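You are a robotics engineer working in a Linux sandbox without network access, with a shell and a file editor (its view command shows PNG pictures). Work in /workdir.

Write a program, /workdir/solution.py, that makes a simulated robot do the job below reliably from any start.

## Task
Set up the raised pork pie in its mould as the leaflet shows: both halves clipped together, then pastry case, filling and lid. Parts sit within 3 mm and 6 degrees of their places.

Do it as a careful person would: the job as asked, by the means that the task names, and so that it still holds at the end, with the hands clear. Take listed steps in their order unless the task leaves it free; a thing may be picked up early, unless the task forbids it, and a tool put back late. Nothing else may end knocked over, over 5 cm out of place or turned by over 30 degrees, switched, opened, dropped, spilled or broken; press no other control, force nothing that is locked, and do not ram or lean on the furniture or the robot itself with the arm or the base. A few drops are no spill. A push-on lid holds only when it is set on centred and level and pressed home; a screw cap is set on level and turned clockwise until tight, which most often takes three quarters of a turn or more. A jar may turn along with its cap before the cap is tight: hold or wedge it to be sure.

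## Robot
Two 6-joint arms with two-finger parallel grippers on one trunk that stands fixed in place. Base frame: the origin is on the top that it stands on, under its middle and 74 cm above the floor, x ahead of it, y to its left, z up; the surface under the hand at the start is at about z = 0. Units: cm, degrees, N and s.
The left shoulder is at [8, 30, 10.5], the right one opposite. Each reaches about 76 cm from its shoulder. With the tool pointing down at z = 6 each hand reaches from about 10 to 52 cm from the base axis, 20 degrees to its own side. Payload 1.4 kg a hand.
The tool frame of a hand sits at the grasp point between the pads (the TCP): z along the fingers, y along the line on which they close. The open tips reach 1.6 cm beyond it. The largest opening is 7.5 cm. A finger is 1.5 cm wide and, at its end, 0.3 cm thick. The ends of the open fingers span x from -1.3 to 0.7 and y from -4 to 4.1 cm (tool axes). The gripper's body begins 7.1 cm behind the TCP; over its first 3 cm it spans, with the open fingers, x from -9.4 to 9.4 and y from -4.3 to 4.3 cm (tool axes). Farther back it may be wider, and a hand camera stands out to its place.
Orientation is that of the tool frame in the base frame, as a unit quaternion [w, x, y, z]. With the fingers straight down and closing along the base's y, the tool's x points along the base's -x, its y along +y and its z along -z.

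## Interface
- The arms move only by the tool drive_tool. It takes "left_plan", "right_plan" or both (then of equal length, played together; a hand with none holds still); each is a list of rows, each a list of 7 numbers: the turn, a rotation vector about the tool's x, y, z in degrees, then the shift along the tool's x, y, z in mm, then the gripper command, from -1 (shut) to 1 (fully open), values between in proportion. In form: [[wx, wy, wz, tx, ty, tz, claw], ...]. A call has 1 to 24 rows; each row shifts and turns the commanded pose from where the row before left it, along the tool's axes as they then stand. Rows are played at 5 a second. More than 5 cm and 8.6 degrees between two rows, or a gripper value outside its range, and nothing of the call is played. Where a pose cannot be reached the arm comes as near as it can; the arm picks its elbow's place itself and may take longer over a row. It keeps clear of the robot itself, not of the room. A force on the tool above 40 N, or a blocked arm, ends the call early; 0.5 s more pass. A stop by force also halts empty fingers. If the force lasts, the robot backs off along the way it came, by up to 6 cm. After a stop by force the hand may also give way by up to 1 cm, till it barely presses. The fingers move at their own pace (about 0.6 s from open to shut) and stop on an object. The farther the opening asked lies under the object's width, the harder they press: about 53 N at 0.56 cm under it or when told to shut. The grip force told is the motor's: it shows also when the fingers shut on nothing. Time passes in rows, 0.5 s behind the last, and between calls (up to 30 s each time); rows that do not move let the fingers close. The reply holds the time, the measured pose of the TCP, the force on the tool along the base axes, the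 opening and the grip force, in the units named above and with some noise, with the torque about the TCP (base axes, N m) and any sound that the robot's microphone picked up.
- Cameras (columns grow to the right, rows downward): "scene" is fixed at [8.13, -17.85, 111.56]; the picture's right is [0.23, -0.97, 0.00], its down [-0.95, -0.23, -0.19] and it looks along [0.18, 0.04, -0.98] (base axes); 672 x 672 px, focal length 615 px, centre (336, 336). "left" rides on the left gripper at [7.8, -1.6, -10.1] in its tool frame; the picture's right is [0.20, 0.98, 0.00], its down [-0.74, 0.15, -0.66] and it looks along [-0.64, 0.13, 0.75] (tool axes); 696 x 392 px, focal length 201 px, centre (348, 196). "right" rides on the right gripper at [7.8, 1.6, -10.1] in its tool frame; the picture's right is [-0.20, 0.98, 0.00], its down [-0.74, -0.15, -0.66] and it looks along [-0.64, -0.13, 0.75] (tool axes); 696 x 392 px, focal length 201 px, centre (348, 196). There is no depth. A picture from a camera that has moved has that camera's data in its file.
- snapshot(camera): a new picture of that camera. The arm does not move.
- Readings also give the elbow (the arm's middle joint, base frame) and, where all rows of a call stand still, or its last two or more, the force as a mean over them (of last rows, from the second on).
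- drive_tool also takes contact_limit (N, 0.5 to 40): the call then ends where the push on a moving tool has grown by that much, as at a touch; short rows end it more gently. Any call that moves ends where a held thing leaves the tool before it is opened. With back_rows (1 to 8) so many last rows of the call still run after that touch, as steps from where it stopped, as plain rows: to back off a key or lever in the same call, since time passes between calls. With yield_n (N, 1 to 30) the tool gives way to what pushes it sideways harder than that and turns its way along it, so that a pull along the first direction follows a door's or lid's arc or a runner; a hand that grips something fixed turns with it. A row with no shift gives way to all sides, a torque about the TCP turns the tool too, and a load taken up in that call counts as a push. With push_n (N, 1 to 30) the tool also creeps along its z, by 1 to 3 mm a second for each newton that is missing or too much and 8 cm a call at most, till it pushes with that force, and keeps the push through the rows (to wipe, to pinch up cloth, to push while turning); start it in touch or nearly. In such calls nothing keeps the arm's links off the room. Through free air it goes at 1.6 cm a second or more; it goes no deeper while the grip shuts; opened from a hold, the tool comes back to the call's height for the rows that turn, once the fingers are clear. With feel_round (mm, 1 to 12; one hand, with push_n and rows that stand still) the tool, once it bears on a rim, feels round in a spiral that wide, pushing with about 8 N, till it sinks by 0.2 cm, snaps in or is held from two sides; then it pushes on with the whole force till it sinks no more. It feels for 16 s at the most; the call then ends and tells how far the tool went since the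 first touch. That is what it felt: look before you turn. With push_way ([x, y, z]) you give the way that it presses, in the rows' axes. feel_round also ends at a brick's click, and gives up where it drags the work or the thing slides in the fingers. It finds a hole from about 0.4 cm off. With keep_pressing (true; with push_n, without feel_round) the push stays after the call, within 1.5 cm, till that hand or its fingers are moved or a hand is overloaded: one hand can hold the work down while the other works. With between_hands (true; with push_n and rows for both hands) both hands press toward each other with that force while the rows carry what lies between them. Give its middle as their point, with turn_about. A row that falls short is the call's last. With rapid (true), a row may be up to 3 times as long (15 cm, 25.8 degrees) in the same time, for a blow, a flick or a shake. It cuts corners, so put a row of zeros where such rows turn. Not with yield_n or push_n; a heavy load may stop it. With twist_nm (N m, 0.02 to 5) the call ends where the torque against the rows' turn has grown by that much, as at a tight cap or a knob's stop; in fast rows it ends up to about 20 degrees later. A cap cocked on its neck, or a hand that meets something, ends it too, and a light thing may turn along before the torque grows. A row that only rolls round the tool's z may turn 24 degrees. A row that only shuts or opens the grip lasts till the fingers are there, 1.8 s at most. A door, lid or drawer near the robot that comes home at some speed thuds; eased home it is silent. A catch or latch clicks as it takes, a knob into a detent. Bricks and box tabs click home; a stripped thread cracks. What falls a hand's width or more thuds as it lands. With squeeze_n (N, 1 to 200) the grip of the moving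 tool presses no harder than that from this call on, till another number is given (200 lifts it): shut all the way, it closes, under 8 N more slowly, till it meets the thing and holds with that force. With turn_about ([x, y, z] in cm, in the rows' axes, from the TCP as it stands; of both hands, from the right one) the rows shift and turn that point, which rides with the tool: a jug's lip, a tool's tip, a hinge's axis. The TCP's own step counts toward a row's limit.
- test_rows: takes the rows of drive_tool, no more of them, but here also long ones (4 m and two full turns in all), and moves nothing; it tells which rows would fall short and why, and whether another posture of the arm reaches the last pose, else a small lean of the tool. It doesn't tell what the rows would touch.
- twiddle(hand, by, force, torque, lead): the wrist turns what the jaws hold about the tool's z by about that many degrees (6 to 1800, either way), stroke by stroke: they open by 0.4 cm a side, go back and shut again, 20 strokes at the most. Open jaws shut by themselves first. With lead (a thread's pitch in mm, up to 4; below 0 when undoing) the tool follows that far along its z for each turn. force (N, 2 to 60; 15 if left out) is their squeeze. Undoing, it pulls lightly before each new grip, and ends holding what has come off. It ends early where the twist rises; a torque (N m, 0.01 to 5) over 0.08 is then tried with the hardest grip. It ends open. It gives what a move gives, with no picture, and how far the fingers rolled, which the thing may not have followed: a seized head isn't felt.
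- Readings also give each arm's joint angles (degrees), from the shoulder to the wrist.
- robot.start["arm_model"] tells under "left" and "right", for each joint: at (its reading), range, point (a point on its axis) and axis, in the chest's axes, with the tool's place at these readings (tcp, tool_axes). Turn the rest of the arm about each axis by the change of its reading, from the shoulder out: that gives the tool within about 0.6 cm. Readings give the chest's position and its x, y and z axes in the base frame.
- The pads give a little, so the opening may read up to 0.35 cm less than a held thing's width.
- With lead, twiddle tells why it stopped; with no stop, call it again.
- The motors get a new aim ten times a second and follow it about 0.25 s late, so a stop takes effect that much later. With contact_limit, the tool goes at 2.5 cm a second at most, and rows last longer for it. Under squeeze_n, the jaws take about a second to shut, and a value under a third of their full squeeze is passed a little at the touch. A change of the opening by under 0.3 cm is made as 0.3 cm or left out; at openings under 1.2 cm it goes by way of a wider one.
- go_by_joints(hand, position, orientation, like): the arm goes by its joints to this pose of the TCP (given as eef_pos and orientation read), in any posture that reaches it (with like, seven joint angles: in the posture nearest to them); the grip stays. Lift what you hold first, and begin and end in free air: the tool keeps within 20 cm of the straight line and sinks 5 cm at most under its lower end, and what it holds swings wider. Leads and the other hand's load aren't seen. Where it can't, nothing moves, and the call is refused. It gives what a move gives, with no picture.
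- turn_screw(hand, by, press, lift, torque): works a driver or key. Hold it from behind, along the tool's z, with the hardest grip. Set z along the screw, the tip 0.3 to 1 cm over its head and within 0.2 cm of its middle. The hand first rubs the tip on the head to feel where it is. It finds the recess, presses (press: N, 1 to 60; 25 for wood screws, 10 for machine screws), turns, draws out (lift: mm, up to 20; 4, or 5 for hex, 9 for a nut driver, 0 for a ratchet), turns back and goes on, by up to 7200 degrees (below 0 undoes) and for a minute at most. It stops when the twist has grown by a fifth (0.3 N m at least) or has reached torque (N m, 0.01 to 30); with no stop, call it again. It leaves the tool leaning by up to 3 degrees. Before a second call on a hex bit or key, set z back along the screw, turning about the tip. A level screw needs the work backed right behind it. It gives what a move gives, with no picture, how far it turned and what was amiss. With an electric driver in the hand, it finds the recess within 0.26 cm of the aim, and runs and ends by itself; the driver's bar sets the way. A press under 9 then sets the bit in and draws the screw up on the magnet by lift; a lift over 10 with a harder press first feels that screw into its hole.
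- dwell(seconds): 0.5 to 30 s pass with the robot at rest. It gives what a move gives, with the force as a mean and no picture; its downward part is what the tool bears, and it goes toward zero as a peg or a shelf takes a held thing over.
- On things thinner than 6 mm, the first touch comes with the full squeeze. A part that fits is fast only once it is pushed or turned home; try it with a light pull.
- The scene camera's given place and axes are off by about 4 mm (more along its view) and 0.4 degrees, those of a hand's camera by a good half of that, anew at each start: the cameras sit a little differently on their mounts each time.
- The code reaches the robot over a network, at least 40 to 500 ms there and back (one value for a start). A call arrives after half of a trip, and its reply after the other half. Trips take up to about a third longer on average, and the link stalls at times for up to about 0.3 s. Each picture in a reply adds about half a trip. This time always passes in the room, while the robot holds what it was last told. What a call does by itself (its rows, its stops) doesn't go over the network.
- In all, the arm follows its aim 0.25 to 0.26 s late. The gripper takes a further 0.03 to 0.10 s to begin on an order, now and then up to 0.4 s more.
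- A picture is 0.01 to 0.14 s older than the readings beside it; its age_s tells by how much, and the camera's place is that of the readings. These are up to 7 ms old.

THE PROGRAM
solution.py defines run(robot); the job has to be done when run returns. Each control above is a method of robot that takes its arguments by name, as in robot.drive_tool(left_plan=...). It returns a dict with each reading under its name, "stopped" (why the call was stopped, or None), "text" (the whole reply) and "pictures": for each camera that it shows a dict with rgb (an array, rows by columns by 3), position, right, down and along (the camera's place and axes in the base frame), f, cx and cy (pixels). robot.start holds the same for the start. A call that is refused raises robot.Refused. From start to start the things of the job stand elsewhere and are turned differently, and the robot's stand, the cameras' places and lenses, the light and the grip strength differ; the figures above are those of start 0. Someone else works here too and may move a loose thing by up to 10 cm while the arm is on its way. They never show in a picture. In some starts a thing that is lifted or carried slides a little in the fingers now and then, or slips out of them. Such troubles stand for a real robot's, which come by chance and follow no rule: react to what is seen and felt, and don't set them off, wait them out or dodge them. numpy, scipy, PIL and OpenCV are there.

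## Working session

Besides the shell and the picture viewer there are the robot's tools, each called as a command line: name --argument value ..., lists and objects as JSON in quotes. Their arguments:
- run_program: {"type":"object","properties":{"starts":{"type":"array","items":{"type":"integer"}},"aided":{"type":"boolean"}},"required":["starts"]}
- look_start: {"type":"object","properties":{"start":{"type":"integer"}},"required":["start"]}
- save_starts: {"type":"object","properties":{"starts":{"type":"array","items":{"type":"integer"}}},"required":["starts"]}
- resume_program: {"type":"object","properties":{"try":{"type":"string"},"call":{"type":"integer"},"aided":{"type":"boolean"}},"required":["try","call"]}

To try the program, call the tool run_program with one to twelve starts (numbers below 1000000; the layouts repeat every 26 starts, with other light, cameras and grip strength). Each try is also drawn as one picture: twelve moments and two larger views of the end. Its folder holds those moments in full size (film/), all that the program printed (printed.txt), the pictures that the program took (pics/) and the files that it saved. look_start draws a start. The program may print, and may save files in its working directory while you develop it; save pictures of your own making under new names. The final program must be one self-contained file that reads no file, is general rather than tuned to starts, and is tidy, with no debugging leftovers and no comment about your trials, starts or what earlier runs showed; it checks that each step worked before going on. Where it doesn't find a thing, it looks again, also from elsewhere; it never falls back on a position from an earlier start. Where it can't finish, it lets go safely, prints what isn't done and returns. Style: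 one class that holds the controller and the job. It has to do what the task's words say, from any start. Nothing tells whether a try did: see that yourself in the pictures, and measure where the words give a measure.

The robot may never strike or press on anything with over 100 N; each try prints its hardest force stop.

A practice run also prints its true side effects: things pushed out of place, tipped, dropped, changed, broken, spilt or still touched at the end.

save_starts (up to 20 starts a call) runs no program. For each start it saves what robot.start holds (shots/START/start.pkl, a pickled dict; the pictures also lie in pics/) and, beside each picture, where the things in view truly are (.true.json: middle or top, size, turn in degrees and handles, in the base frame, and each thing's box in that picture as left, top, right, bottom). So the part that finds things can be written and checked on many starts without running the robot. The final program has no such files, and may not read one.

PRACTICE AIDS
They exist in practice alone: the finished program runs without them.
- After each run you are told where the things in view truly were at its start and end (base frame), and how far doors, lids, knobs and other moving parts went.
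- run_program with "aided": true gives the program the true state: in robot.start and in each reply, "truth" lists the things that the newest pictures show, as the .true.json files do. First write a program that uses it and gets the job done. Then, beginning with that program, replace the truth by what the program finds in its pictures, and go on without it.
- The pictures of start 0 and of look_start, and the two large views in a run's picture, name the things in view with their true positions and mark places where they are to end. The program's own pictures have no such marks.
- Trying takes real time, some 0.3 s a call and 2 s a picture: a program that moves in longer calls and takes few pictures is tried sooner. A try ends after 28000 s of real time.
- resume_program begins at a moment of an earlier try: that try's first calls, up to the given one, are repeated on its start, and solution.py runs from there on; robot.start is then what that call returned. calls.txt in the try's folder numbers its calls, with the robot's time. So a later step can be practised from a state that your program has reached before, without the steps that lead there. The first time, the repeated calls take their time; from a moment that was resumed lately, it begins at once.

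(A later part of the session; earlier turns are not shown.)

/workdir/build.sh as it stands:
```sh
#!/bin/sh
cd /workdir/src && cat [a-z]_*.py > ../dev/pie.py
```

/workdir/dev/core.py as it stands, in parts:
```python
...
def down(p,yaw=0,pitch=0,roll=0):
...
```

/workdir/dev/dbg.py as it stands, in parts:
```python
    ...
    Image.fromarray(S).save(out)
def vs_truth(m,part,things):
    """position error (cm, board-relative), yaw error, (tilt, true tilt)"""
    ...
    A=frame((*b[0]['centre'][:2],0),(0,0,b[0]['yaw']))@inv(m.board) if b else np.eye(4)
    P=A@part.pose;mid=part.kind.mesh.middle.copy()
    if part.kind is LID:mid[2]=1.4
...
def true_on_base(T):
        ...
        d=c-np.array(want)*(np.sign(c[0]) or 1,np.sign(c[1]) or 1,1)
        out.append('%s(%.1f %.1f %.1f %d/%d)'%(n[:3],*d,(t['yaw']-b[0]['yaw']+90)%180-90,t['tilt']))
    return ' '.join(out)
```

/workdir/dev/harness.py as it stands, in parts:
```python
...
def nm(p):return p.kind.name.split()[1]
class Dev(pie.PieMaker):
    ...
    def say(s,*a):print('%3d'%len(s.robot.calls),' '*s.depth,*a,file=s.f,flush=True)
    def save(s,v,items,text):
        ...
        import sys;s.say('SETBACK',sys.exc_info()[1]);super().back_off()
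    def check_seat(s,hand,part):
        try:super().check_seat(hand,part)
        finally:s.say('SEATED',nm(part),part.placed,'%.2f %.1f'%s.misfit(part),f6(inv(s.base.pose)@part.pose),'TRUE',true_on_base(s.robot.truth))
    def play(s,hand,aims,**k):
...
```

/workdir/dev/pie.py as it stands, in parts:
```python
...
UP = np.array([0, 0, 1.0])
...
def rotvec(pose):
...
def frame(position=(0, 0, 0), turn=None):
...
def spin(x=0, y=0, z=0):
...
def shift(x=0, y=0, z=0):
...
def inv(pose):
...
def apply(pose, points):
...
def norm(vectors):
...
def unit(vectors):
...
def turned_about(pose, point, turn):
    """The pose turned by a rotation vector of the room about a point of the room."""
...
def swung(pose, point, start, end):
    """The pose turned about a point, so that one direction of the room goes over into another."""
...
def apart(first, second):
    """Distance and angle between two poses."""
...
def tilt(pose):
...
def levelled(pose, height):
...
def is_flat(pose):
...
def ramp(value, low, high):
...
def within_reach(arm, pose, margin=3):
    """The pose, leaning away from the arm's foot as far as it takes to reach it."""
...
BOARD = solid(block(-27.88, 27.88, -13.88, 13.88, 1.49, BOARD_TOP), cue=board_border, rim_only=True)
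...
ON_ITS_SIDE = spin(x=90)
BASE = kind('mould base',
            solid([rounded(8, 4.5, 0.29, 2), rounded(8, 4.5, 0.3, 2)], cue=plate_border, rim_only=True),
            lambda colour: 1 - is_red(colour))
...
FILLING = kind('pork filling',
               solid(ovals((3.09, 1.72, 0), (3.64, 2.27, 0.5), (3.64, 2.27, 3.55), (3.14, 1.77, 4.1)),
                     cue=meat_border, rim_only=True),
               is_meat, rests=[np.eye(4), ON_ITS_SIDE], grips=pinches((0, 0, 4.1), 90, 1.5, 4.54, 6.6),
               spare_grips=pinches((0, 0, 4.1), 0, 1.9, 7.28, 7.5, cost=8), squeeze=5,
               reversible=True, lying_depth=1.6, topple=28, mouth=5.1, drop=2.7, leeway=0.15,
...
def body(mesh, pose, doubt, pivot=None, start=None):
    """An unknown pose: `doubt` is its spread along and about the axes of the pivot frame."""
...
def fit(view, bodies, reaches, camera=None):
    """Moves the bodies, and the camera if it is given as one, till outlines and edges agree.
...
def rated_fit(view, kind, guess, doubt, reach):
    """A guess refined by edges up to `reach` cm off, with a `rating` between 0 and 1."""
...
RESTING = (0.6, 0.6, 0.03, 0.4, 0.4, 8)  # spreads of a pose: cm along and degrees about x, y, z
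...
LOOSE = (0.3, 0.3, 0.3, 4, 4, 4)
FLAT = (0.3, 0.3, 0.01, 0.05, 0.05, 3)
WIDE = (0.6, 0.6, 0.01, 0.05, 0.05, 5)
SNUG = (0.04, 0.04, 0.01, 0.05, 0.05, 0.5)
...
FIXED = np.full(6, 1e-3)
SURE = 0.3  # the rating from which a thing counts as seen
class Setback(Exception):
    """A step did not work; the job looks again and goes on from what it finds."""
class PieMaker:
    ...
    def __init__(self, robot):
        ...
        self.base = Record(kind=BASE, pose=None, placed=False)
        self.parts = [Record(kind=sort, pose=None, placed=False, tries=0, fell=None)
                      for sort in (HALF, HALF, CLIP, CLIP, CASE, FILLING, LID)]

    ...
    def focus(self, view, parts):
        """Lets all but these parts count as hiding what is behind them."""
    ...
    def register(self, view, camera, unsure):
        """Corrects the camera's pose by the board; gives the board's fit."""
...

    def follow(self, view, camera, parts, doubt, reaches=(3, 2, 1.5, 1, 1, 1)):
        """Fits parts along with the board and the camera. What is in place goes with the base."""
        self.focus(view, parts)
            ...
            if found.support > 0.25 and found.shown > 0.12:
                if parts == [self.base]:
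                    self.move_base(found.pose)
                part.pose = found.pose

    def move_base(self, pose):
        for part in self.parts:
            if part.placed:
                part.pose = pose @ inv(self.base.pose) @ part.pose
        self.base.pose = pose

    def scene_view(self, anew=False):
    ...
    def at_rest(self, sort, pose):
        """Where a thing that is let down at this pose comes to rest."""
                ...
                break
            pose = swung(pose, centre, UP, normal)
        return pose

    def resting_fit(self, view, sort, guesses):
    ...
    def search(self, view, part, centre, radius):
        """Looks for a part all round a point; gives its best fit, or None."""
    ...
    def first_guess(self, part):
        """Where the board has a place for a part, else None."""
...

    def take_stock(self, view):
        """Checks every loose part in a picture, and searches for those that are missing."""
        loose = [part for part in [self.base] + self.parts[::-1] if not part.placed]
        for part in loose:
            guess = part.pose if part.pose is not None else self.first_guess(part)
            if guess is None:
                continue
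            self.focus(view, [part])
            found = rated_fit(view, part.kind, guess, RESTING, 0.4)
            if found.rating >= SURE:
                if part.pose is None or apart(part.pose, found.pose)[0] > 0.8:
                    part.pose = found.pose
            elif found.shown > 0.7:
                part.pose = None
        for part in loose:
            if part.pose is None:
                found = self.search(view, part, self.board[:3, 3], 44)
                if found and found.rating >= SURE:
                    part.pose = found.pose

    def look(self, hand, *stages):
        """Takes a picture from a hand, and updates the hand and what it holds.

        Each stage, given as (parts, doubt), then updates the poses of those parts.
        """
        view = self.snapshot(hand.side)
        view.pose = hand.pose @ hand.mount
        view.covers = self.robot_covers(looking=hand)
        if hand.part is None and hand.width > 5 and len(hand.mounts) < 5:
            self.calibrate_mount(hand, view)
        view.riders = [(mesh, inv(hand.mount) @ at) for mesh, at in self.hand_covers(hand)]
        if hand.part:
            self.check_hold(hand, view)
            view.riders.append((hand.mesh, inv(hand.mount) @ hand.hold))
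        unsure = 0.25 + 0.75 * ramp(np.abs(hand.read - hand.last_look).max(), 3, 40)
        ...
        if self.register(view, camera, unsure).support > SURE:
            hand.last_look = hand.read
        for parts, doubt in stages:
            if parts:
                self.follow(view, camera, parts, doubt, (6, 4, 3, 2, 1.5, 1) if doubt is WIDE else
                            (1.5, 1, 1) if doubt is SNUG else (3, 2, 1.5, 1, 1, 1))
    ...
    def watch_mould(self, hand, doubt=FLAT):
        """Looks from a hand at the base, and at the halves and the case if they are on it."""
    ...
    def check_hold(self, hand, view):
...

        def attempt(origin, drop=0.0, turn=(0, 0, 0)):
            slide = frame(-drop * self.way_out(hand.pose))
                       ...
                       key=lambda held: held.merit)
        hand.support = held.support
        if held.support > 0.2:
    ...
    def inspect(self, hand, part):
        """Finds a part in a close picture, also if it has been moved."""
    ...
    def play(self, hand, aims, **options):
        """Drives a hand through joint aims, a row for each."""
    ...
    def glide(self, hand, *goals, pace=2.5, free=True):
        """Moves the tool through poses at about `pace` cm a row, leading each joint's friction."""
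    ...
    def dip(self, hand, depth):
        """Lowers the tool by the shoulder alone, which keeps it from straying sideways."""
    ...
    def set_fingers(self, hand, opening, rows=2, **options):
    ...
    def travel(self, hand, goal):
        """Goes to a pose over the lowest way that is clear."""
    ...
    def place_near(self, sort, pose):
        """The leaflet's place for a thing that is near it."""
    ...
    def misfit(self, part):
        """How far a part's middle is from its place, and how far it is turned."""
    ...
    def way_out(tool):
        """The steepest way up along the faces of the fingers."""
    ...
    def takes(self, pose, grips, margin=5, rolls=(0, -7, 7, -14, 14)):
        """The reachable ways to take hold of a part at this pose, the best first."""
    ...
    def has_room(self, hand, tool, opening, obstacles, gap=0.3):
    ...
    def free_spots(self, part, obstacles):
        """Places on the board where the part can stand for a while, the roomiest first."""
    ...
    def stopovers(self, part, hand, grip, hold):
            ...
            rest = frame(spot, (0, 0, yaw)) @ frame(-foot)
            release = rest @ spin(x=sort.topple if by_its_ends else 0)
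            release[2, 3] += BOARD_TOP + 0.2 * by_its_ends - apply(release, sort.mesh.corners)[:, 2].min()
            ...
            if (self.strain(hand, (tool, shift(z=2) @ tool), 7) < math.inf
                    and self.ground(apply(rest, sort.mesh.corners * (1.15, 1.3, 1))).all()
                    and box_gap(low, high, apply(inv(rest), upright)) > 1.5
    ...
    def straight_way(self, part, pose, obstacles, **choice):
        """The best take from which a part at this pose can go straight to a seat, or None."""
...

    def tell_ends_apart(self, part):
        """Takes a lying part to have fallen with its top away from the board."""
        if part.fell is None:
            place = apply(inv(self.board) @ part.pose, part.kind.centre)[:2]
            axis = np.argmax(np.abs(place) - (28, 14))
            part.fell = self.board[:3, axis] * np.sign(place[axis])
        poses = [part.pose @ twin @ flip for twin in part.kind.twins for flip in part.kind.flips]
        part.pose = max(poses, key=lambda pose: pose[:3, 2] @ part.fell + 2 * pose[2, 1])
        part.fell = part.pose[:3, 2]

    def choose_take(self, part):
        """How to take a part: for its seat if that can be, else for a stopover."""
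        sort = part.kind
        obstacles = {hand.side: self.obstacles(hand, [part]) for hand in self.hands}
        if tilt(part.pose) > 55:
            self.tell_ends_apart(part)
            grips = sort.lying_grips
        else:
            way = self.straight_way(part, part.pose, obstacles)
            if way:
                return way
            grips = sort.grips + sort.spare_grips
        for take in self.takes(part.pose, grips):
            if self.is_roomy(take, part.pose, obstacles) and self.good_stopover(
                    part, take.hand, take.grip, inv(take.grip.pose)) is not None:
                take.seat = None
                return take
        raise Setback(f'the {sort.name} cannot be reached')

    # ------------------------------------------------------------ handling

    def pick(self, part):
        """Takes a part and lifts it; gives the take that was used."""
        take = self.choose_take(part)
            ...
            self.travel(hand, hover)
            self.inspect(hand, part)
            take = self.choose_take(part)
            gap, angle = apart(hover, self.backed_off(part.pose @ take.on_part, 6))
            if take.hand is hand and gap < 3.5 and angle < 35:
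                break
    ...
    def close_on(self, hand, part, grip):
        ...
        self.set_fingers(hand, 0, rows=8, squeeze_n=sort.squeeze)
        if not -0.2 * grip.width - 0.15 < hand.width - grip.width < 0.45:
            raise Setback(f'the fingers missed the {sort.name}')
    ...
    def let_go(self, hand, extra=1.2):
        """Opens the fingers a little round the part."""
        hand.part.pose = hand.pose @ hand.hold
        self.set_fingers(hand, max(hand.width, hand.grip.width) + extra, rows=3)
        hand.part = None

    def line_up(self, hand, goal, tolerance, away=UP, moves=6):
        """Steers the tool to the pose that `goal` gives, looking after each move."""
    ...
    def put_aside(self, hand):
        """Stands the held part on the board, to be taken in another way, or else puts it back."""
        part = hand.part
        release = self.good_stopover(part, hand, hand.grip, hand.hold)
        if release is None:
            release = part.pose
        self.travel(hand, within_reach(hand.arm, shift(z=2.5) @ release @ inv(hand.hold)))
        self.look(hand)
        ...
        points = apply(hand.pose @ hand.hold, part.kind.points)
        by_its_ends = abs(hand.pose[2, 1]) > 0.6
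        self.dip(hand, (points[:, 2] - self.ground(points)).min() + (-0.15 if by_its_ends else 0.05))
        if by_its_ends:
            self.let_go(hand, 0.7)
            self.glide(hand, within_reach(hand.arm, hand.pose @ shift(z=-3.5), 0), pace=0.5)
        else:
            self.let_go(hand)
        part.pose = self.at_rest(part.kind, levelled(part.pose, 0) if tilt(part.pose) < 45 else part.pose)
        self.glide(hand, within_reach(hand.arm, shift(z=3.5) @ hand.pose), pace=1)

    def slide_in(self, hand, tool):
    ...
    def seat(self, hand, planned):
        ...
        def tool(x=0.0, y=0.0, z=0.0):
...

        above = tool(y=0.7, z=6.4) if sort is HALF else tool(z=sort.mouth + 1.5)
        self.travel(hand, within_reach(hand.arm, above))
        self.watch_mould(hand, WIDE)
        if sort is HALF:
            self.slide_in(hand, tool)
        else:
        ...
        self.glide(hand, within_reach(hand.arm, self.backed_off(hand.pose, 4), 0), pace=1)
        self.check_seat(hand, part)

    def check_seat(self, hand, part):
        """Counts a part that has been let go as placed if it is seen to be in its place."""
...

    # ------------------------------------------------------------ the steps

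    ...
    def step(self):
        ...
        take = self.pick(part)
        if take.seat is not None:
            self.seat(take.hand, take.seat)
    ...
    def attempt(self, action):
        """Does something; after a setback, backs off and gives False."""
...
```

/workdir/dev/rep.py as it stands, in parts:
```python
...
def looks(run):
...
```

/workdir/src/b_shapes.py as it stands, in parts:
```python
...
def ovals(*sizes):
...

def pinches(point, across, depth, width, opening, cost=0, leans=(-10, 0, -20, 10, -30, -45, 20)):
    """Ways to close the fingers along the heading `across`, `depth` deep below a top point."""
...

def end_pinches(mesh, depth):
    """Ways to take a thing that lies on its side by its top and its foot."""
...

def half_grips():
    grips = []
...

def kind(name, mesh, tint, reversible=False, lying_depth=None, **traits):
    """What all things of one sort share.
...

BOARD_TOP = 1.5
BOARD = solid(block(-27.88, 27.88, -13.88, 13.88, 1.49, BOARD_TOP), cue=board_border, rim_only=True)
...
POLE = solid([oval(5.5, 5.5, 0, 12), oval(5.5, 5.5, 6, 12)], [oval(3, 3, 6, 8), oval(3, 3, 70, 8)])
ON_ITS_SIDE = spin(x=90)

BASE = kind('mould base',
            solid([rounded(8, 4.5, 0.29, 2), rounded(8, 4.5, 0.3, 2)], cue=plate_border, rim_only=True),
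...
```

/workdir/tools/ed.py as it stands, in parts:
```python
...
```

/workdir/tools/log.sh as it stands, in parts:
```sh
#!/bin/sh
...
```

```bash
cd /workdir; PYTHONPATH=tools python3 - <<'E'
from ed import *
between(D,"        def attempt(origin, drop","        hand.support = held.support",'''        def attempt(origin, drop=0.0, swing=0.0, twist=(0, 0, 0)):
            slide = frame(-drop * self.way_out(hand.pose)) @ pads @ spin(y=swing) @ inv(pads)
            held = body(hand.mesh, slide @ origin.guess, sort.play, pads,
                        start=pads @ spin(*twist) @ inv(pads) @ slide @ origin.pose)
            fit(view, [held], (2.5, 1.5, 1, 1))
            held.slip = origin.slip + abs(drop) + abs(swing) / 6
            strain = rotvec(inv(pads) @ held.pose @ inv(held.guess) @ pads) / sort.play[3:]
            telling = 0.15 + ramp(np.abs(held.rates[:, 2]), 1, 6)
            held.merit = (telling @ (held.agreement - 0.2) * (0.93 if held.slip else 1)
                          - 0.8 * held.slip - 0.3 * strain @ strain)
            return held

        def best(origin, changes):
            return max([origin] + [attempt(origin, **change) for change in changes],
                       key=lambda held: held.merit)

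        drops = [dict(drop=drop) for drop in (-0.3, 0.25, -0.6, 0.5, 0.75, 1, 1.25, 1.5, 1.8)]
        twists = [dict(twist=sign * turn) for turn in np.diag(sort.play[3:]) for sign in (1.3, -1.3)]
        held = attempt(Record(guess=hand.pose @ hand.grasp, pose=hand.pose @ hand.hold, slip=0))
        held = best(held, twists if hand.sunk else twists + drops)
        if (hand.bumped or held.slip) and sort is not FILLING:
            held = best(held, [dict(swing=swing, drop=drop) for swing in (-12, -8, -4, 4, 8, 12)
                               for drop in (0, -0.3)])
        held = best(held, twists if hand.sunk else twists + drops[:2])
''')
sub(D,"""    def follow(self,""",'''    def pin_down(self, view, camera):
        """The board's long edges leave the camera free along them; the mould pins it down."""
        marks = [self.base] + [part for part in self.parts if part.placed]
        self.focus(view, marks)
        found, tries = view.pose, []
        for along in np.arange(-3, 3.1, 0.6):
            view.pose = camera.pose = frame(along * self.board[:3, 0]) @ found
            bodies = [body(part.kind.mesh, part.pose, SNUG) for part in marks]
            bodies.append(body(BOARD, self.board, FIXED))
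            fit(view, bodies, (4, 2.5, 1.5, 1), camera)
            merit = sum((one.agreement - 0.25).sum() for one in bodies)
            tries.append((merit - 3 * apart(found, view.pose)[0] ** 2, view.pose))
        view.pose = camera.pose = max(tries, key=lambda entry: entry[0])[1]

    def follow(self,''')
sub(D,"""            hand.last_look = hand.read
""","""            hand.last_look = hand.read
        if unsure > 0.5 and self.base.pose is not None:
            self.pin_down(view, camera)
""")
sub('dev/dbg.py',"def vs_truth(m,part,things):","def vs_truth(m,part,things,rel=True):")
sub('dev/dbg.py',"""    P=A@part.pose;""","""    b=[t for t in things if 'base' in t['name']]
    if rel and b and part.kind is not BASE and m.base.pose is not None and norm((part.pose-m.base.pose)[:2,3])<9:
        A=frame((*b[0]['centre'][:2],1.5),(0,0,b[0]['yaw']))@inv(m.base.pose)
    P=A@part.pose;""")
E
./build.sh; cd dev; cat > t_reg.py <<'E'
"""post-travel looks: re-register from perturbed cameras, compare"""
from rep import *
rng=np.random.default_rng(0);n=bad=0;import time;t0=time.time()
for run in sys.argv[1:]:
  last={}
  for c,m,h,v,T,s in looks(run):
    far=h.side not in last or np.abs(h.read-last[h.side]).max()>20;last[h.side]=h.read
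    if not far:continue
    if h.part:v.riders.append((h.mesh,inv(h.mount)@h.hold))
    out=[];cam0=s['cam']
    for dx in(0,1.5,-2.2):
        v.pose=frame(dx*m.board[:3,0])@turned_about(cam0,cam0[:3,3],rng.normal(0,1.2,3)*bool(dx))
        cam=body(BOARD,v.pose,np.array([1,1,1,3.5,3.5,3.5]),v.pose@inv(h.mount)@shift(z=-13));m.register(v,cam,1);a=v.pose;m.pin_down(v,cam)
        out.append([apply(inv(m.board)@P@inv(h.mount),[0,0,3])-apply(inv(m.board)@h.pose,[0,0,3]) for P in(a,v.pose)])
    out=np.array(out);n+=1;sp=np.ptp(out[:,1],axis=0).max()
    if sp>.25 or norm(out[0,1])>.3:bad+=1;print(run,c,'dist %.0f'%norm((h.pose-m.base.pose)[:2,3]),'board only x',out[:,0,0].round(1),'pinned',*out[:,1].round(1))
print(bad,n,(time.time()-t0)/n/3)
E
export OMP_NUM_THREADS=1; python3 t_reg.py 022_start0 022_start8 022_start24 020_start12 020_start14 | sed 's/  */ /g'; ONLY=case,filling,clip python3 t_held.py 022_start0 022_start8 020_start12 020_start14
```

```text
022_start0 140 dist 22 board only x [-0. 0.5 -1. ] pinned [-0. -0. 0.] [ 0.5 -0. -0.2] [-1. 0.1 0.3]
022_start0 173 dist 27 board only x [-0. 0.3 -0.7] pinned [-0. 0. 0.] [ 0.3 -0. -0. ] [-0.6 0. 0. ]
022_start0 186 dist 26 board only x [ 0. 0.1 -0.1] pinned [0. 0. 0.] [ 0.1 -0.4 0.2] [-0.1 0.1 -0.2]
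022_start0 198 dist 25 board only x [ 0. 0.5 -0.5] pinned [0. 0. 0.] [ 0.5 -0.2 0.6] [-0.5 0.2 -0.6]
022_start8 95 dist 7 board only x [ 0. 1.6 -2.1] pinned [-1.3 0.5 -0.1] [-1.3 0.4 -0.1] [-1.3 0.3 -0. ]
022_start8 164 dist 13 board only x [-0. 1.7 -1.8] pinned [ 0.5 -0.2 0.3] [ 1.6 0. -0.1] [ 0.3 -0.1 0.3]
022_start8 195 dist 33 board only x [-0. 0.1 -2. ] pinned [0. 0.3 0. ] [0.1 0.3 0.5] [-0.4 0.3 0.1]
022_start24 10 dist 19 board only x [ 0. 0.1 -0.3] pinned [ 0. 0. -0.] [ 0.1 0. -0.1] [-0.2 -0. 0.1]
022_start24 41 dist 30 board only x [0. 0. 0.] pinned [0.7 0. 0. ] [0.7 0. 0. ] [0.7 0. 0. ]
022_start24 67 dist 21 board only x [-0. 0.5 -0.6] pinned [ 0.6 -0.4 0.8] [ 0.6 -0.4 0.8] [-0.3 -0. -0.3]
022_start24 79 dist 24 board only x [-0. 0.7 -1.1] pinned [-0. 0. 0.] [ 0.7 -0.5 0.6] [-1.1 0.8 -0.8]
022_start24 157 dist 18 board only x [-0. 1.6 -2.4] pinned [ 0.6 -0.2 0. ] [ 0.7 -0. 0.2] [ 0.5 -0.2 0.2]
020_start12 10 dist 23 board only x [ 0.1 0.1 -0.2] pinned [ 0.1 0. -0.2] [ 0.2 -0.1 -0.2] [-0.2 0.2 -0.1]
020_start12 44 dist 23 board only x [-0.2 0.8 -0.9] pinned [-0.2 -0.1 -0.1] [ 0.7 -0.2 0.3] [-0.9 -0.1 -0.3]
020_start12 57 dist 5 board only x [-0.1 0.1 -0.2] pinned [-0.3 -0. -0.1] [-0.2 -0. -0.1] [-0.3 -0. -0.1]
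020_start12 118 dist 27 board only x [-0. 0.3 -0.7] pinned [ 0.1 0.4 -0.3] [ 0.4 0.3 -0.7] [-0.6 0.6 0.2]
020_start12 164 dist 16 board only x [ 0.1 0.2 -0. ] pinned [ 0.1 -0. -0.3] [ 0.1 -0. -0.3] [ 0.1 -0. -0.3]
020_start12 210 dist 27 board only x [-0.1 0.1 -0.4] pinned [-0.1 0.2 -0.1] [ 0.2 0.3 -0.5] [-0.4 0.4 0.3]
020_start12 242 dist 28 board only x [-0. 0.1 -0.3] pinned [ 0. 0.4 -0.4] [ 0.2 0.4 -0.5] [-0.2 0.5 -0. ]
020_start14 113 dist 15 board only x [ 0. 0.2 -0.4] pinned [ 0.6 -0.1 -0.3] [ 0.6 -0.1 -0.3] [ 0.6 -0.2 -0.4]
020_start14 232 dist 12 board only x [ 0.2 0.5 -0.6] pinned [ 0.5 0.1 -0.2] [ 0.5 0.2 -0.2] [ 0.5 0.2 -0.2]
21 69 0.24016053780265476
    clip 84 old mean|e| [0.07 0.26 0.06 0.32 0.52] p90 [0.21 1.49 0.22 0.67 0.93] bias z -0.03
    clip 84 new mean|e| [0.07 0.28 0.06 0.32 0.88] p90 [0.21 1.5  0.21 0.63 2.27] bias z -0.03
    case 35 old mean|e| [0.04 0.16 0.1  1.42 1.5 ] p90 [0.07 0.26 0.28 4.71 4.32] bias z 0.08
    case 35 new mean|e| [0.04 0.09 0.11 1.12 0.52] p90 [0.07 0.18 0.28 3.65 0.94] bias z 0.10
 filling 15 old mean|e| [0.07 0.1  0.21 1.03 2.92] p90 [0.13 0.17 0.34 3.4  6.11] bias z -0.05
 filling 15 new mean|e| [0.05 0.06 0.12 1.2  0.76] p90 [0.08 0.08 0.32 3.45 2.01] bias z 0.09
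```

```bash
cd /workdir/dev; export OMP_NUM_THREADS=1;  V=1 ONLY=clip python3 t_held.py 022_start0 022_start8 020_start12 020_start14 020_start4| sed 's/  */ /g;s/\[ /[/g' | awk '{a=$NF;gsub(/[]\[]/,"",a);if (a=="")a=$(NF-1); if (a>1.5||a<-1.5)print}' | awk 'NR<=14||NR%12==0'
```

```text
022_start0 122 clip 0.54 [-0. -0.1 -0.1 -0.4 -0.7] [-0. -0.1 -0.1 -0.5 -0.7]
022_start0 124 clip 0.53 [0.1 -0. 0. -0.8 -0.9] [0.1 -0. 0. -0.7 -0.8]
022_start0 126 clip 0.62 [0. -0.1 -0. -0.3 -0.9] [0. -0.1 -0. -0.3 -0.8]
022_start8 95 clip 0.61 [-0.3 -1.4 -0.3 0.1 0.1] [-0.3 -1.5 -0.3 0.1 -0.1]
022_start8 97 clip 0.61 [-0.4 -1.6 -0.2 -0.4 0. ] [-0.4 -1.6 -0.2 -0.4 -0.1]
022_start8 104 clip 0.67 [-0.4 -1.6 -0.3 0.1 -2. ] [-0.4 -1.6 -0.3 0.2 -2. ]
022_start8 112 clip 0.63 [-0.3 -1.6 -0.2 -0.3 -1.5] [-0.3 -1.6 -0.2 -0.2 -1.2]
022_start8 118 clip 0.68 [-0.2 -1.6 -0.3 0.4 -1.6] [-0.2 -1.6 -0.3 0.4 -1.4]
022_start8 136 clip 0.45 [0.1 -0.1 -0. -0.2 0.3] [0.1 0.1 -0. -0.4 3.8]
022_start8 139 clip 0.49 [0. 0. -0.1 -0. 0.6] [0. 0.2 -0.1 0. 3.4]
022_start8 141 clip 0.50 [0.1 0. -0. -0.5 -0.1] [0.1 0.2 -0. -0.5 2.4]
022_start8 143 clip 0.48 [0. -0. -0. -0.3 0.2] [0. 0.1 0. -0.1 2.5]
022_start8 145 clip 0.44 [0. -0. 0. -0.4 0.6] [0. 0.2 0. -0.3 4. ]
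022_start8 147 clip 0.52 [0.1 0. -0.1 0.2 0.1] [0.1 0.2 -0.1 0.2 3.9]
020_start12 143 clip 0.58 [-0. 0. 0. -0.1 -0.1] [-0. 0. 0. -0.1 -0.1]
020_start4 128 clip 0.53 [0.1 0. 0. 0.4 -0.1] [0. 0. -0.2 0.4 -0.1]
020_start4 173 clip 0.52 [0. 0.2 1.1 0.5 -4.7] [-0. -0.1 -0.1 0.6 -0.5]
020_start4 238 clip 0.48 [-0.5 -0.1 2. 0.1 1.4] [-0.1 -0.1 0.6 -0.1 6.9]
020_start4 264 clip 0.47 [-0.4 -0.1 2. 0.2 0.1] [-0. -0.1 0.5 0.1 5.5]
020_start4 290 clip 0.46 [-0.4 -0.1 2.1 0.1 -0.3] [-0.1 -0.2 0.6 -0. 5.2]
020_start4 315 clip 0.45 [-0.4 -0.1 2. 0.3 1.5] [0. -0.1 0.5 0.2 7. ]
020_start4 341 clip 0.43 [-0.4 -0.1 2. 0.3 -0.1] [0. -0.2 0.5 0.1 5.5]
```

```bash
cd /workdir; PYTHONPATH=tools python3 - <<'E'
from ed import *
sub(D,"abs(swing) / 6","abs(swing) / 4")
sub(D,"""        if unsure > 0.5 and self.base.pose is not None:
            self.pin_down(view, camera)
""","""        if unsure > 0.5 and self.base.pose is not None and norm((hand.pose - self.base.pose)[:2, 3]) < 11:
            self.pin_down(view, camera)
""")
sub(D,"tries=0, fell=None)","tries=0, stood=None, fell=None)")
sub(D,"""            pose = swung(pose, centre, UP, normal)
        return pose
""","""            pose = swung(pose, centre, UP, normal)
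        return pose @ sort.flips[-1] if pose[2, 2] < -0.5 else pose
""")
between(D,"    def take_stock(","    def look(",'''    def take_stock(self, view):
        """Checks everything in a picture, and searches for what is missing."""
        loose = [part for part in [self.base] + self.parts[::-1] if not part.placed]
        for part in loose:
            guess = part.pose if part.pose is not None else self.first_guess(part)
            if guess is None:
                continue
            self.focus(view, [part])
            found = rated_fit(view, part.kind, guess, RESTING, 0.4)
            if found.rating >= SURE:
                if part.pose is None or apart(part.pose, found.pose)[0] > 0.8:
                    self.relocate(part, found.pose)
            elif found.shown > 0.7:
                part.pose = None
        for part in loose:
            if part.pose is None:
                found = self.search(view, part, self.board[:3, 3], 44)
                if found and found.rating >= SURE:
                    part.pose = found.pose
        for part in self.parts:
            if part.placed and part.kind is not FILLING:
                self.check_stay(view, part)

    def check_stay(self, view, part):
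        """Takes a placed part to be loose again if it shows better somewhere else."""
        self.focus(view, [part])
        here = rated_fit(view, part.kind, part.pose, FLAT, 0.2)
        stray = self.search(view, part, part.pose[:3, 3], 14) if here.support < 0.55 else None
        if (stray and stray.rating > max(0.4, 1.2 * here.support)
                and norm(apply(stray.pose - part.pose, part.kind.centre)) > 1):
            print(f'The {part.kind.name} has left its place.')
            part.pose, part.placed = stray.pose, False

''')
sub(D,"""                if parts == [self.base]:
                    self.move_base(found.pose)
                part.pose = found.pose

    def move_base(self, pose):
        for part in self.parts:
            if part.placed:
                part.pose = pose @ inv(self.base.pose) @ part.pose
        self.base.pose = pose
""","""                self.relocate(part, found.pose)

    def relocate(self, part, pose):
        \"\"\"Notes a new pose of a thing. What is in place goes with the base.\"\"\"
        if part is self.base and part.pose is not None:
            for other in self.parts:
                if other.placed:
                    other.pose = pose @ inv(part.pose) @ other.pose
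        part.pose = pose
""")
sub(D,'''"""Fits parts along with the board and the camera. What is in place goes with the base."""''','''"""Fits parts along with the board and the camera."""''')
sub(D,"""        part.pose = found.pose
        return found
""","""        self.relocate(part, found.pose)
        return found
""")
# grips
between(B,"def end_pinches(","def half_grips",'''def end_pinches(mesh, depth, x=0.0, rest=ON_ITS_SIDE):
    """Ways to take a thing that has fallen over by its top and its foot."""
    length, corners = mesh.size[2], apply(rest, mesh.corners)
    grips = pinches((x, corners[:, 1].mean(), corners[:, 2].max()), 90, depth, length, length + 2)
    return [Record(**{**vars(grip), 'pose': inv(rest) @ grip.pose}) for grip in grips]


''')
sub(B,"corners[:, 1].mean(), corners","apply(rest, mesh.middle)[1], corners")
sub(B,"length, corners = mesh.size[2], apply(rest, mesh.corners)","length, top = mesh.size[2], apply(rest, mesh.corners)[:, 2].max()")
sub(B,"corners[:, 2].max()), 90","top), 90")
sub(B,"\nON_ITS_SIDE = spin(x=90)\n","\n")
sub(B,"def pinches(","ON_ITS_SIDE, ON_ITS_BACK = spin(x=90), spin(x=-90)\n\n\ndef pinches(")
between(B,"def kind(","BOARD_TOP =",'''def kind(name, mesh, tint, reversible=False, **traits):
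    """What all things of one sort share.

    twins, flips: turns that leave it looking the same; rests: its turns standing and fallen over;
    grips, lying_grips, spare_grips: poses of the tool on it; squeeze: the grip's force in N;
    topple: a tilt from which it falls onto its foot;
    mouth, drop: its heights over its place where it enters and where it is let go;
    leeway: how well it has to be lined up; play: the spread of its pose in the fingers.
    """
    defaults = dict(twins=[np.eye(4), spin(z=180)], tinted=0.8, rests=[np.eye(4)], grips=[],
                    lying_grips=[], spare_grips=[])
    points = surface_points(mesh)
    return Record(name=name, mesh=mesh, tint=tint, points=points, centre=points.mean(0),
                  flips=[np.eye(4)] + reversible * [shift(z=mesh.size[2]) @ spin(y=180)],
                  **{**defaults, **traits})


''')
between(B,"BASE = kind(",None,'''PLATE_MESH = solid([rounded(8, 4.5, z, 2) for z in (0.29, 0.3)], cue=plate_border, rim_only=True)
HALF_MESH = half_mesh()
CASE_MESH = solid(ovals((4.18, 2.78, 0), (4.38, 2.98, 0.2), (4.38, 2.98, 5.6), (4, 2.6, 5.6),
                        (4, 2.6, 0.5)), crease=50)
FILLING_MESH = solid(ovals((3.09, 1.72, 0), (3.64, 2.27, 0.5), (3.64, 2.27, 3.55),
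                           (3.14, 1.77, 4.1)), cue=meat_border, rim_only=True)

BASE = kind('mould base', PLATE_MESH, lambda colour: 1 - is_red(colour))
HALF = kind('mould half', HALF_MESH, is_steel, reversible=True, twins=[np.eye(4)],
            rests=[np.eye(4), ON_ITS_SIDE, ON_ITS_BACK], grips=half_grips(),
            lying_grips=end_pinches(HALF_MESH, 0.9) + [
                grip for x in (-5.3, 5.3) for grip in end_pinches(HALF_MESH, 0.9, x, ON_ITS_BACK)],
            squeeze=200, topple=21, mouth=0.5, drop=0.1, play=(0.06, 0.03, 0.08, 2.5, 2, 1))
CLIP = kind('mould clip', clip_mesh(), is_brass, twins=[np.eye(4)], tinted=0.3,
            rests=[np.eye(4), spin(y=90)], grips=pinches((0, 0, 5.6), 90, 1.8, 1.2, 3),
            squeeze=200, mouth=5.2, drop=0.05, leeway=0.14, play=(0.03, 0.03, 0.06, 1, 1, 1))
CASE = kind('pastry case', CASE_MESH, is_pastry, rests=[np.eye(4), ON_ITS_SIDE],
            grips=pinches((0, 0, 5.6), 90, 1.4, 6, 7.5), lying_grips=end_pinches(CASE_MESH, 1.6),
            squeeze=5, topple=20, mouth=4.9, drop=0.9, leeway=0.1,
            play=(0.03, 0.03, 0.06, 1.5, 2, 3))
FILLING = kind('pork filling', FILLING_MESH, is_meat, reversible=True,
               rests=[np.eye(4), ON_ITS_SIDE], grips=pinches((0, 0, 4.1), 90, 1.5, 4.54, 6.6),
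               spare_grips=pinches((0, 0, 4.1), 0, 1.9, 7.28, 7.5, cost=8),
               lying_grips=end_pinches(FILLING_MESH, 1.6), squeeze=5, topple=28, mouth=5.1,
               drop=2.7, leeway=0.15, play=(0.02, 0.03, 0.06, 1.5, 0.5, 2))
LID = kind('pastry lid', lid_mesh(), is_pastry,
           grips=[grip for across in (90, 30, 150)
                  for grip in pinches((0, 0, 2.8), across, 1.2, 1.9, 4)],
           squeeze=5, mouth=0.7, drop=0.05, leeway=0.1, play=(0.03, 0.03, 0.06, 1.5, 1.5, 2))

''')
sub(F,"release = rest @ spin(x=sort.topple if by_its_ends else 0)","release = rest @ spin(x=-math.copysign(sort.topple, hold[2, 1]) if by_its_ends else 0)")
between(F,"    def tell_ends_apart(","        for take in self.takes(part.pose, grips)",'''    def tell_ends_apart(self, part):
        """Takes a lying part to have fallen away from where it stood, or else off the board."""
        centre = apply(part.pose, part.kind.centre)
        if part.fell is None and part.stood is not None:
            part.fell = unit(centre - part.stood)
        elif part.fell is None:
            place = apply(inv(self.board), centre)[:2]
            axis = np.argmax(np.abs(place) - (28, 14))
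            part.fell = self.board[:3, axis] * np.sign(place[axis])
        poses = [part.pose @ twin @ flip for twin in part.kind.twins for flip in part.kind.flips]
        part.pose = max(poses, key=lambda pose: pose[:3, 2] @ part.fell + 2 * pose[2, 1])
        part.fell = part.pose[:3, 2]

    def stands_plainly(self, part):
        """Whether it is sure how a part stands. The filling's outline tells little of its tilt."""
        ground = self.ground(apply(part.pose, part.kind.mesh.corners * (1.3, 1.5, 1)))
        return part.kind is not FILLING or (is_flat(part.pose) and np.ptp(ground) == 0)

    def choose_take(self, part):
        """How to take a part: for its seat if that can be, else for a stopover."""
        sort = part.kind
        obstacles = {hand.side: self.obstacles(hand, [part]) for hand in self.hands}
        if tilt(part.pose) > 55:
            self.tell_ends_apart(part)
            grips = sort.lying_grips
        else:
            way = self.stands_plainly(part) and self.straight_way(part, part.pose, obstacles)
            if way:
                return way
            grips = sort.grips + sort.spare_grips
''')
sub(F,"self.ground(apply(rest, sort.mesh.corners * (1.15, 1.3, 1))).all()","self.ground(apply(rest, sort.mesh.corners * (1.15, 1.3, 1) if sort is HALF else sort.mesh.corners * (1.5, 1.8, 1))).all()")
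# job
sub(G,'''        """Takes a part and lifts it; gives the take that was used."""''','''        """Takes a part and lifts it, and gives the take; or finds it in its place after all."""''')
sub(G,"""            self.inspect(hand, part)
            take = self""","""            self.inspect(hand, part)
            if self.misfit(part)[0] < 1 and self.is_seated(hand, part):
                return None
            take = self""")
sub(G,"        if not -0.2 * grip.width - 0.15 < hand.width - grip.width < 0.45:","        if not 0.75 * grip.width < hand.width < grip.width + 0.45:")
sub(G,"""        hand.part.pose = hand.pose @ hand.hold
        self.set_fingers(hand, max(hand.width, hand.grip.width) + extra, rows=3)
""","""        part = hand.part
        part.pose = hand.pose @ hand.hold
        part.stood, part.fell = apply(part.pose, part.kind.mesh.middle * (1, 1, 0)), None
        self.set_fingers(hand, max(hand.width, hand.grip.width) + extra, rows=3)
""")
between(G,"        by_its_ends = abs(hand.pose","        part.pose = self.at_rest(","""        by_its_ends = abs(hand.pose[2, 1]) > 0.6
        gap = 0.15 if by_its_ends else 0.3 if part.kind is FILLING else -0.05
        self.dip(hand, (points[:, 2] - self.ground(points)).min() - gap)
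        if by_its_ends:
            self.let_go(hand, 0.7)
            back = frame(-4 * unit(hand.pose[:3, 2] * (1, 1, 0)))
            self.glide(hand, within_reach(hand.arm, back @ hand.pose, 0), pace=0.4)
        else:
            self.let_go(hand)
""")
between(G,"        above = tool(y=0.7","        if sort is HALF:\n            self.slide_in","""        def above():
            return within_reach(hand.arm, tool(y=1.1, z=6.4) if sort is HALF else tool(z=sort.mouth + 1.5))

        self.travel(hand, above())
        self.watch_mould(hand, WIDE)
        if self.base.support < SURE:
            self.inspect(hand, self.base)
            self.travel(hand, above())
            self.watch_mould(hand, WIDE)
        self.line_up(hand, above, (0.4, 0.5) if sort is HALF else (1, 1))
""")
between(G,"        self.check_seat(hand, part)","    # ------------------------------------------------------------ the steps",'''        if not self.is_seated(hand, part):
            raise Setback('the {} is {:.1f} cm and {:.0f} degrees off its place'.format(
                sort.name, *self.misfit(part)))

    def is_seated(self, hand, part):
        """Looks at a part that has been let go near its place; counts it as placed if it is."""
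        sort = part.kind
        view = self.look(hand, ([self.base], FLAT))
        self.focus(view, [part])
        place = self.place_near(sort, part.pose)
        starts = [levelled(part.pose, place[2, 3]), place]
        starts += [place @ shift(x, y) for x, y in ((0.3, 0), (-0.3, 0), (0, 0.3), (0, -0.3))]
        down = max((rated_fit(view, sort, start, FLAT, 0.2) for start in starts),
                   key=lambda found: found.support)
        perched = max((rated_fit(view, sort, shift(z=up) @ down.pose, LOOSE, 0.4)
                       for up in (0.7, 1.5, 2.5)), key=lambda found: found.support)
        found = perched if perched.support > max(1.3 * down.support, SURE) else down
        part.pose, part.support = found.pose, found.support
        if found.support < 0.2:
            raise Setback(f'the {sort.name} has not stayed in its place')
        gap, angle = self.misfit(part)
        can_be_bettered = sort in (HALF, CLIP, LID) and part.tries < 5
        if gap < (0.25 if can_be_bettered else 0.5) and angle < (4.5 if can_be_bettered else 14):
            part.placed, self.tried_grips = True, []
        return part.placed

''')
sub(G,"""        if take.seat is not None:""","""        if take and take.seat is not None:""")
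sub(H,"""    def check_seat(s,hand,part):
        try:super().check_seat(hand,part)
        finally:s.say('SEATED',nm(part),part.placed,""","""    def check_stay(s,v,part):
        s.focus(v,[part]);a=rated_fit(v,part.kind,part.pose,FLAT,.2).support;b=s.search(v,part,part.pose[:3,3],14) if a<.55 else None
        s.say(' stay',nm(part),'%.2f'%a,b and '%.2f at %.1f'%(b.rating,norm(apply(b.pose-part.pose,part.kind.centre))));super().check_stay(v,part)
    def is_seated(s,hand,part):
        try:return super().is_seated(hand,part)
        finally:s.save(s.view,[(p.kind.mesh,p.pose) for p in(s.base,part) if p.pose is not None],'seated');s.say('SEATED',nm(part),part.placed,'s%.2f'%getattr(part,'support',0),""")
sub('dev/dbg.py',"out.append('%s(%.1f %.1f %.1f %d/%d)'%(n[:3],*d,","out.append('%s(%.2g %.2g %.1f %d/%d)'%(n[:3],*d.round(2)+0.,")
E
sed -i 's/glide\\|nudge/glide\\|nudge\\|stay/' tools/log.sh
./build.sh; cd dev; export OMP_NUM_THREADS=1; timeout 500 python3 t_plan.py $(seq 0 25) | grep -c FAIL;  python3 t_plan.py 3 7 8 15 16 17 18 19 21 24
```

```text
1
3 0s half:r2 half:r4 clip:r3 clip:r3 case:r3 filling:r3* filling:r3 lid:r2
7 0s half:l2 half:r4 clip:r2 clip:r1* clip:r3 case:r2 filling:r2* filling:r2 lid:r2
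8 0s half:r2 half:r2 clip:r4 clip:r3 case:r3 filling:r11* filling:r3 lid:r2
15 0s half:l2 half:l2 clip:l3 clip:r1* clip:l4 case:r5 filling:r1* filling:r3 lid:r2
16 0s half:r2 half:r2 clip:r3 clip:r3 case:r4 filling:r16* filling:r3 lid:r2
17 0s half:l3 half:l10 clip:r3 clip:r1* clip:l3 case:r4 filling:r1* filling:r3 lid:r2
18 0s half:l2 half:l9 clip:r3 clip:r1* clip:r4 case:r4 filling:r1* filling:r3 lid:r2
19 0s half:l2 half:l2 clip:l3 clip:r1* clip:l4 case:r3 filling:r1* filling:r3 lid:r2
21 1s half FAIL half:l2 clip:r3 clip:r1* clip:r4 case:r4 filling:r1* filling:r3 lid:r2
24 0s half:l1* half:r2 half:r2 clip:r4 clip:r3 case:r4 filling:r1* filling:r3 lid:r2
```

```bash
cd /workdir; PYTHONPATH=tools python3 - <<'E'
from ed import *
between(F,"        foot = sort.mesh.middle * (1, 1, 0)\n        by_its_ends","    def is_roomy",'''        by_its_ends = abs(hold[1, 2]) > 0.8
        lean = -math.copysign(sort.topple, hold[2, 1]) if by_its_ends else 0
        extra, gap = (0.7, 0.1) if by_its_ends else (2, 0.4)
        for spot, yaw in itertools.product(self.free_spots(part, obstacles), range(0, 360, 20)):
            rest = frame(spot, (0, 0, yaw)) @ frame(sort.mesh.middle * (-1, -1, 0))
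            release = rest @ spin(x=lean)
            release[2, 3] += spot[2] + 0.2 * by_its_ends - apply(release, sort.mesh.corners)[:, 2].min()
            tool = release @ inv(hold)
            if (self.strain(hand, (tool, shift(z=2) @ tool), 7) < math.inf
                    and self.on_level_ground(sort, rest, 0.8 if sort is HALF else 1.8)
                    and box_gap(low, high, apply(inv(rest), upright)) > 1.5
                    and self.has_room(hand, tool, grip.width + extra, obstacles, gap)):
                yield rest, release

    def on_level_ground(self, sort, pose, margin):
        spokes = sort.mesh.corners - sort.mesh.middle
        points = sort.mesh.corners + margin * unit(spokes * (1, 1, 0))
        return np.ptp(self.ground(apply(pose, points))) == 0

''')
between(F,"        ground = self.ground(apply(part.pose, part.kind.mesh.corners * (1.3","    def choose_take",'''        return part.kind is not FILLING or (is_flat(part.pose)
                                            and self.on_level_ground(FILLING, part.pose, 0.8))

''')
E
./build.sh; cd dev; export OMP_NUM_THREADS=1; timeout 500 python3 t_plan.py $(seq 0 25) | grep "FAIL\|^21\|^24"
```

```text
21 1s half:l1* half:r2 half:r5 clip:r3 clip:r1* clip:l3 case:r4 filling:r1* filling:r3 lid:r2
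24 0s half:r1* half:r2 half:r3 clip:r4 clip:r3 case:r4 filling:r1* filling:r3 lid:r2
```

run_program --starts '[21,16,2]' --aided true

```text
start 21: the program ran to its end; ended at 120 s after 40 calls; force stops 2, the hardest at 52 N; side effects: none; picture: runs/023_start21/film.png
truly, at the start (base frame, cm): mould half middle [40.7, 24.9, 1.7], turned 168.0 degrees; mould half middle [44.1, 9.3, 4.1], turned -177.0 degrees; mould clip middle [24.5, 6.0, 4.3], turned -90.0 degrees; mould clip middle [24.5, -20.0, 4.3], turned -90.0 degrees; pastry case middle [43.5, -27.0, 4.3], turned -90.0 degrees; pork filling middle [24.2, -14.4, 3.6], turned -3.0 degrees; pastry lid middle [33.5, -27.0, 3.7], turned -90.0 degrees; mould base middle [34.0, -7.0, 1.9], turned -90.0 degrees; red prep board middle [34.0, -7.0, 1.8], turned -90.0 degrees; pork pie leaflet middle [64.7, -11.9, 13.3], turned -95.0 degrees
truly, at the end (base frame, cm): mould half middle [31.0, 7.8, 4.1], turned 143.0 degrees; mould half middle [44.1, 9.3, 4.1], turned -177.0 degrees; mould clip middle [24.5, 6.0, 4.3], turned -90.0 degrees; mould clip middle [24.5, -20.0, 4.3], turned -90.0 degrees; pastry case middle [43.5, -27.0, 4.3], turned -90.0 degrees; pork filling middle [24.2, -14.4, 3.6], turned -3.0 degrees; pastry lid middle [33.5, -27.0, 3.7], turned -90.0 degrees; mould base middle [34.0, -7.0, 1.9], turned -90.0 degrees; red prep board middle [34.0, -7.0, 1.8], turned -90.0 degrees; pork pie leaflet middle [64.7, -11.9, 13.3], turned -95.0 degrees
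Setback: there is no clear way.
Setback: there is no clear way.
Setback: there is no clear way.
Setback: there is no clear way.
Setback: there is no clear way.
Setback: there is no clear way.
Setback: there is no clear way.
Setback: a move was stopped: stopped in row 2 (left hand): the force on the tool passed its limit at 52 N (the readings are from after the stop); the commanded pose is now the measured one.
Setback: there is no clear way.
Setback: there is no clear way.
Setback: there is no clear way.
Setback: there is no clear way.
Setback: there is no clear way.
Setback: a move was stopped: stopped in row 3 (left hand): the force on the tool passed its limit at 40 N (the readings are from after the stop); the commanded pose is now the measured one.
Not in place: mould half, mould half, mould clip, mould clip, pastry case, pork filling, pastry lid.

start 16: the program ran to its end; ended at 766 s after 247 calls; force stops 0; side effects: gm half0 is still touched; gm half1 is still touched; picture: runs/023_start16/film.png
truly, at the start (base frame, cm): mould half middle [35.9, -12.2, 4.1], turned -105.0 degrees; mould half middle [45.6, -17.8, 4.1], turned 80.0 degrees; mould clip middle [24.5, -24.0, 4.3], turned -90.0 degrees; mould clip middle [24.5, -50.0, 4.3], turned -90.0 degrees; pastry case middle [45.3, -56.1, 4.3], turned -174.0 degrees; pork filling middle [46.8, -66.4, 3.1], turned 62.0 degrees; pastry lid middle [33.5, -57.0, 3.7], turned -90.0 degrees; mould base middle [34.0, -37.0, 1.9], turned -90.0 degrees; red prep board middle [34.0, -37.0, 1.8], turned -90.0 degrees
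truly, at the end (base frame, cm): mould half middle [0.1, -55.9, 12.0], turned 77.0 degrees; mould half middle [3.4, -56.6, 12.0], turned -103.0 degrees; mould clip middle [2.9, -50.9, 14.6], turned 77.0 degrees; mould clip middle [0.5, -61.8, 9.6], turned -103.0 degrees; pastry case middle [23.0, -45.6, 4.5], turned 96.0 degrees; pork filling middle [46.8, -66.5, 3.1], turned 61.0 degrees; pastry lid middle [33.5, -57.0, 3.7], turned -90.0 degrees; mould base middle [34.0, -37.0, 1.9], turned -90.0 degrees; red prep board middle [34.0, -37.0, 1.8], turned -90.0 degrees
Setback: the mould clip is 0.3 cm and 1 degrees off its place.
The mould clip has left its place.
The mould clip has left its place.
The pastry case has left its place.
Setback: the mould clip cannot be reached.
Setback: the mould clip cannot be reached.
Setback: the mould clip cannot be reached.
Setback: the mould clip cannot be reached.
Setback: the mould clip cannot be reached.
Setback: the mould clip cannot be reached.
Setback: the mould clip cannot be reached.
Setback: the mould clip cannot be reached.
Setback: the mould clip cannot be reached.
Setback: the mould clip cannot be reached.
Not in place: mould clip, mould clip, pastry case, pork filling, pastry lid.

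start 2: the program ran to its end; ended at 898 s after 229 calls; force stops 0; side effects: none; picture: runs/023_start2/film.png
truly, at the start (base frame, cm): mould half middle [25.6, -2.9, 4.1], turned 14.0 degrees; mould half middle [39.4, -14.7, 4.1], turned -178.0 degrees; mould clip middle [19.5, -14.0, 4.3], turned -90.0 degrees; mould clip middle [19.5, -40.0, 4.3], turned -90.0 degrees; pastry case middle [40.7, -39.8, 4.3], turned 7.0 degrees; pork filling middle [11.6, -42.1, 2.3], turned 89.0 degrees; pastry lid middle [28.5, -47.0, 3.7], turned -90.0 degrees; mould base middle [29.0, -27.0, 1.9], turned -90.0 degrees; red prep board middle [29.0, -27.0, 1.8], turned -90.0 degrees
truly, at the end (base frame, cm): mould half middle [30.6, -27.0, 4.4], turned -90.0 degrees; mould half middle [27.3, -27.0, 4.4], turned 90.0 degrees; mould clip middle [28.9, -20.9, 4.6], turned 90.0 degrees; mould clip middle [19.5, -40.0, 4.3], turned -90.0 degrees; pastry case middle [40.7, -39.8, 4.3], turned 7.0 degrees; pastry lid middle [28.5, -47.0, 3.7], turned -90.0 degrees; mould base middle [29.0, -27.0, 1.9], turned -90.0 degrees; red prep board middle [29.0, -27.0, 1.8], turned -90.0 degrees
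Setback: a move was stopped: stopped in row 24 (right hand): the held thing left the tool; the commanded pose is now the measured one.
Setback: a move was stopped: stopped in row 10 (right hand): the held thing left the tool; the commanded pose is now the measured one.
Setback: the mould clip cannot be reached.
Setback: the mould clip cannot be reached.
Setback: the mould clip cannot be reached.
Setback: the mould clip cannot be reached.
Setback: the mould clip cannot be reached.
Setback: the mould clip cannot be reached.
Setback: the mould clip cannot be reached.
Setback: the mould clip cannot be reached.
Setback: the mould clip cannot be reached.
Setback: the mould clip cannot be reached.
Not in place: mould clip, pastry case, pork filling, pastry lid.
```

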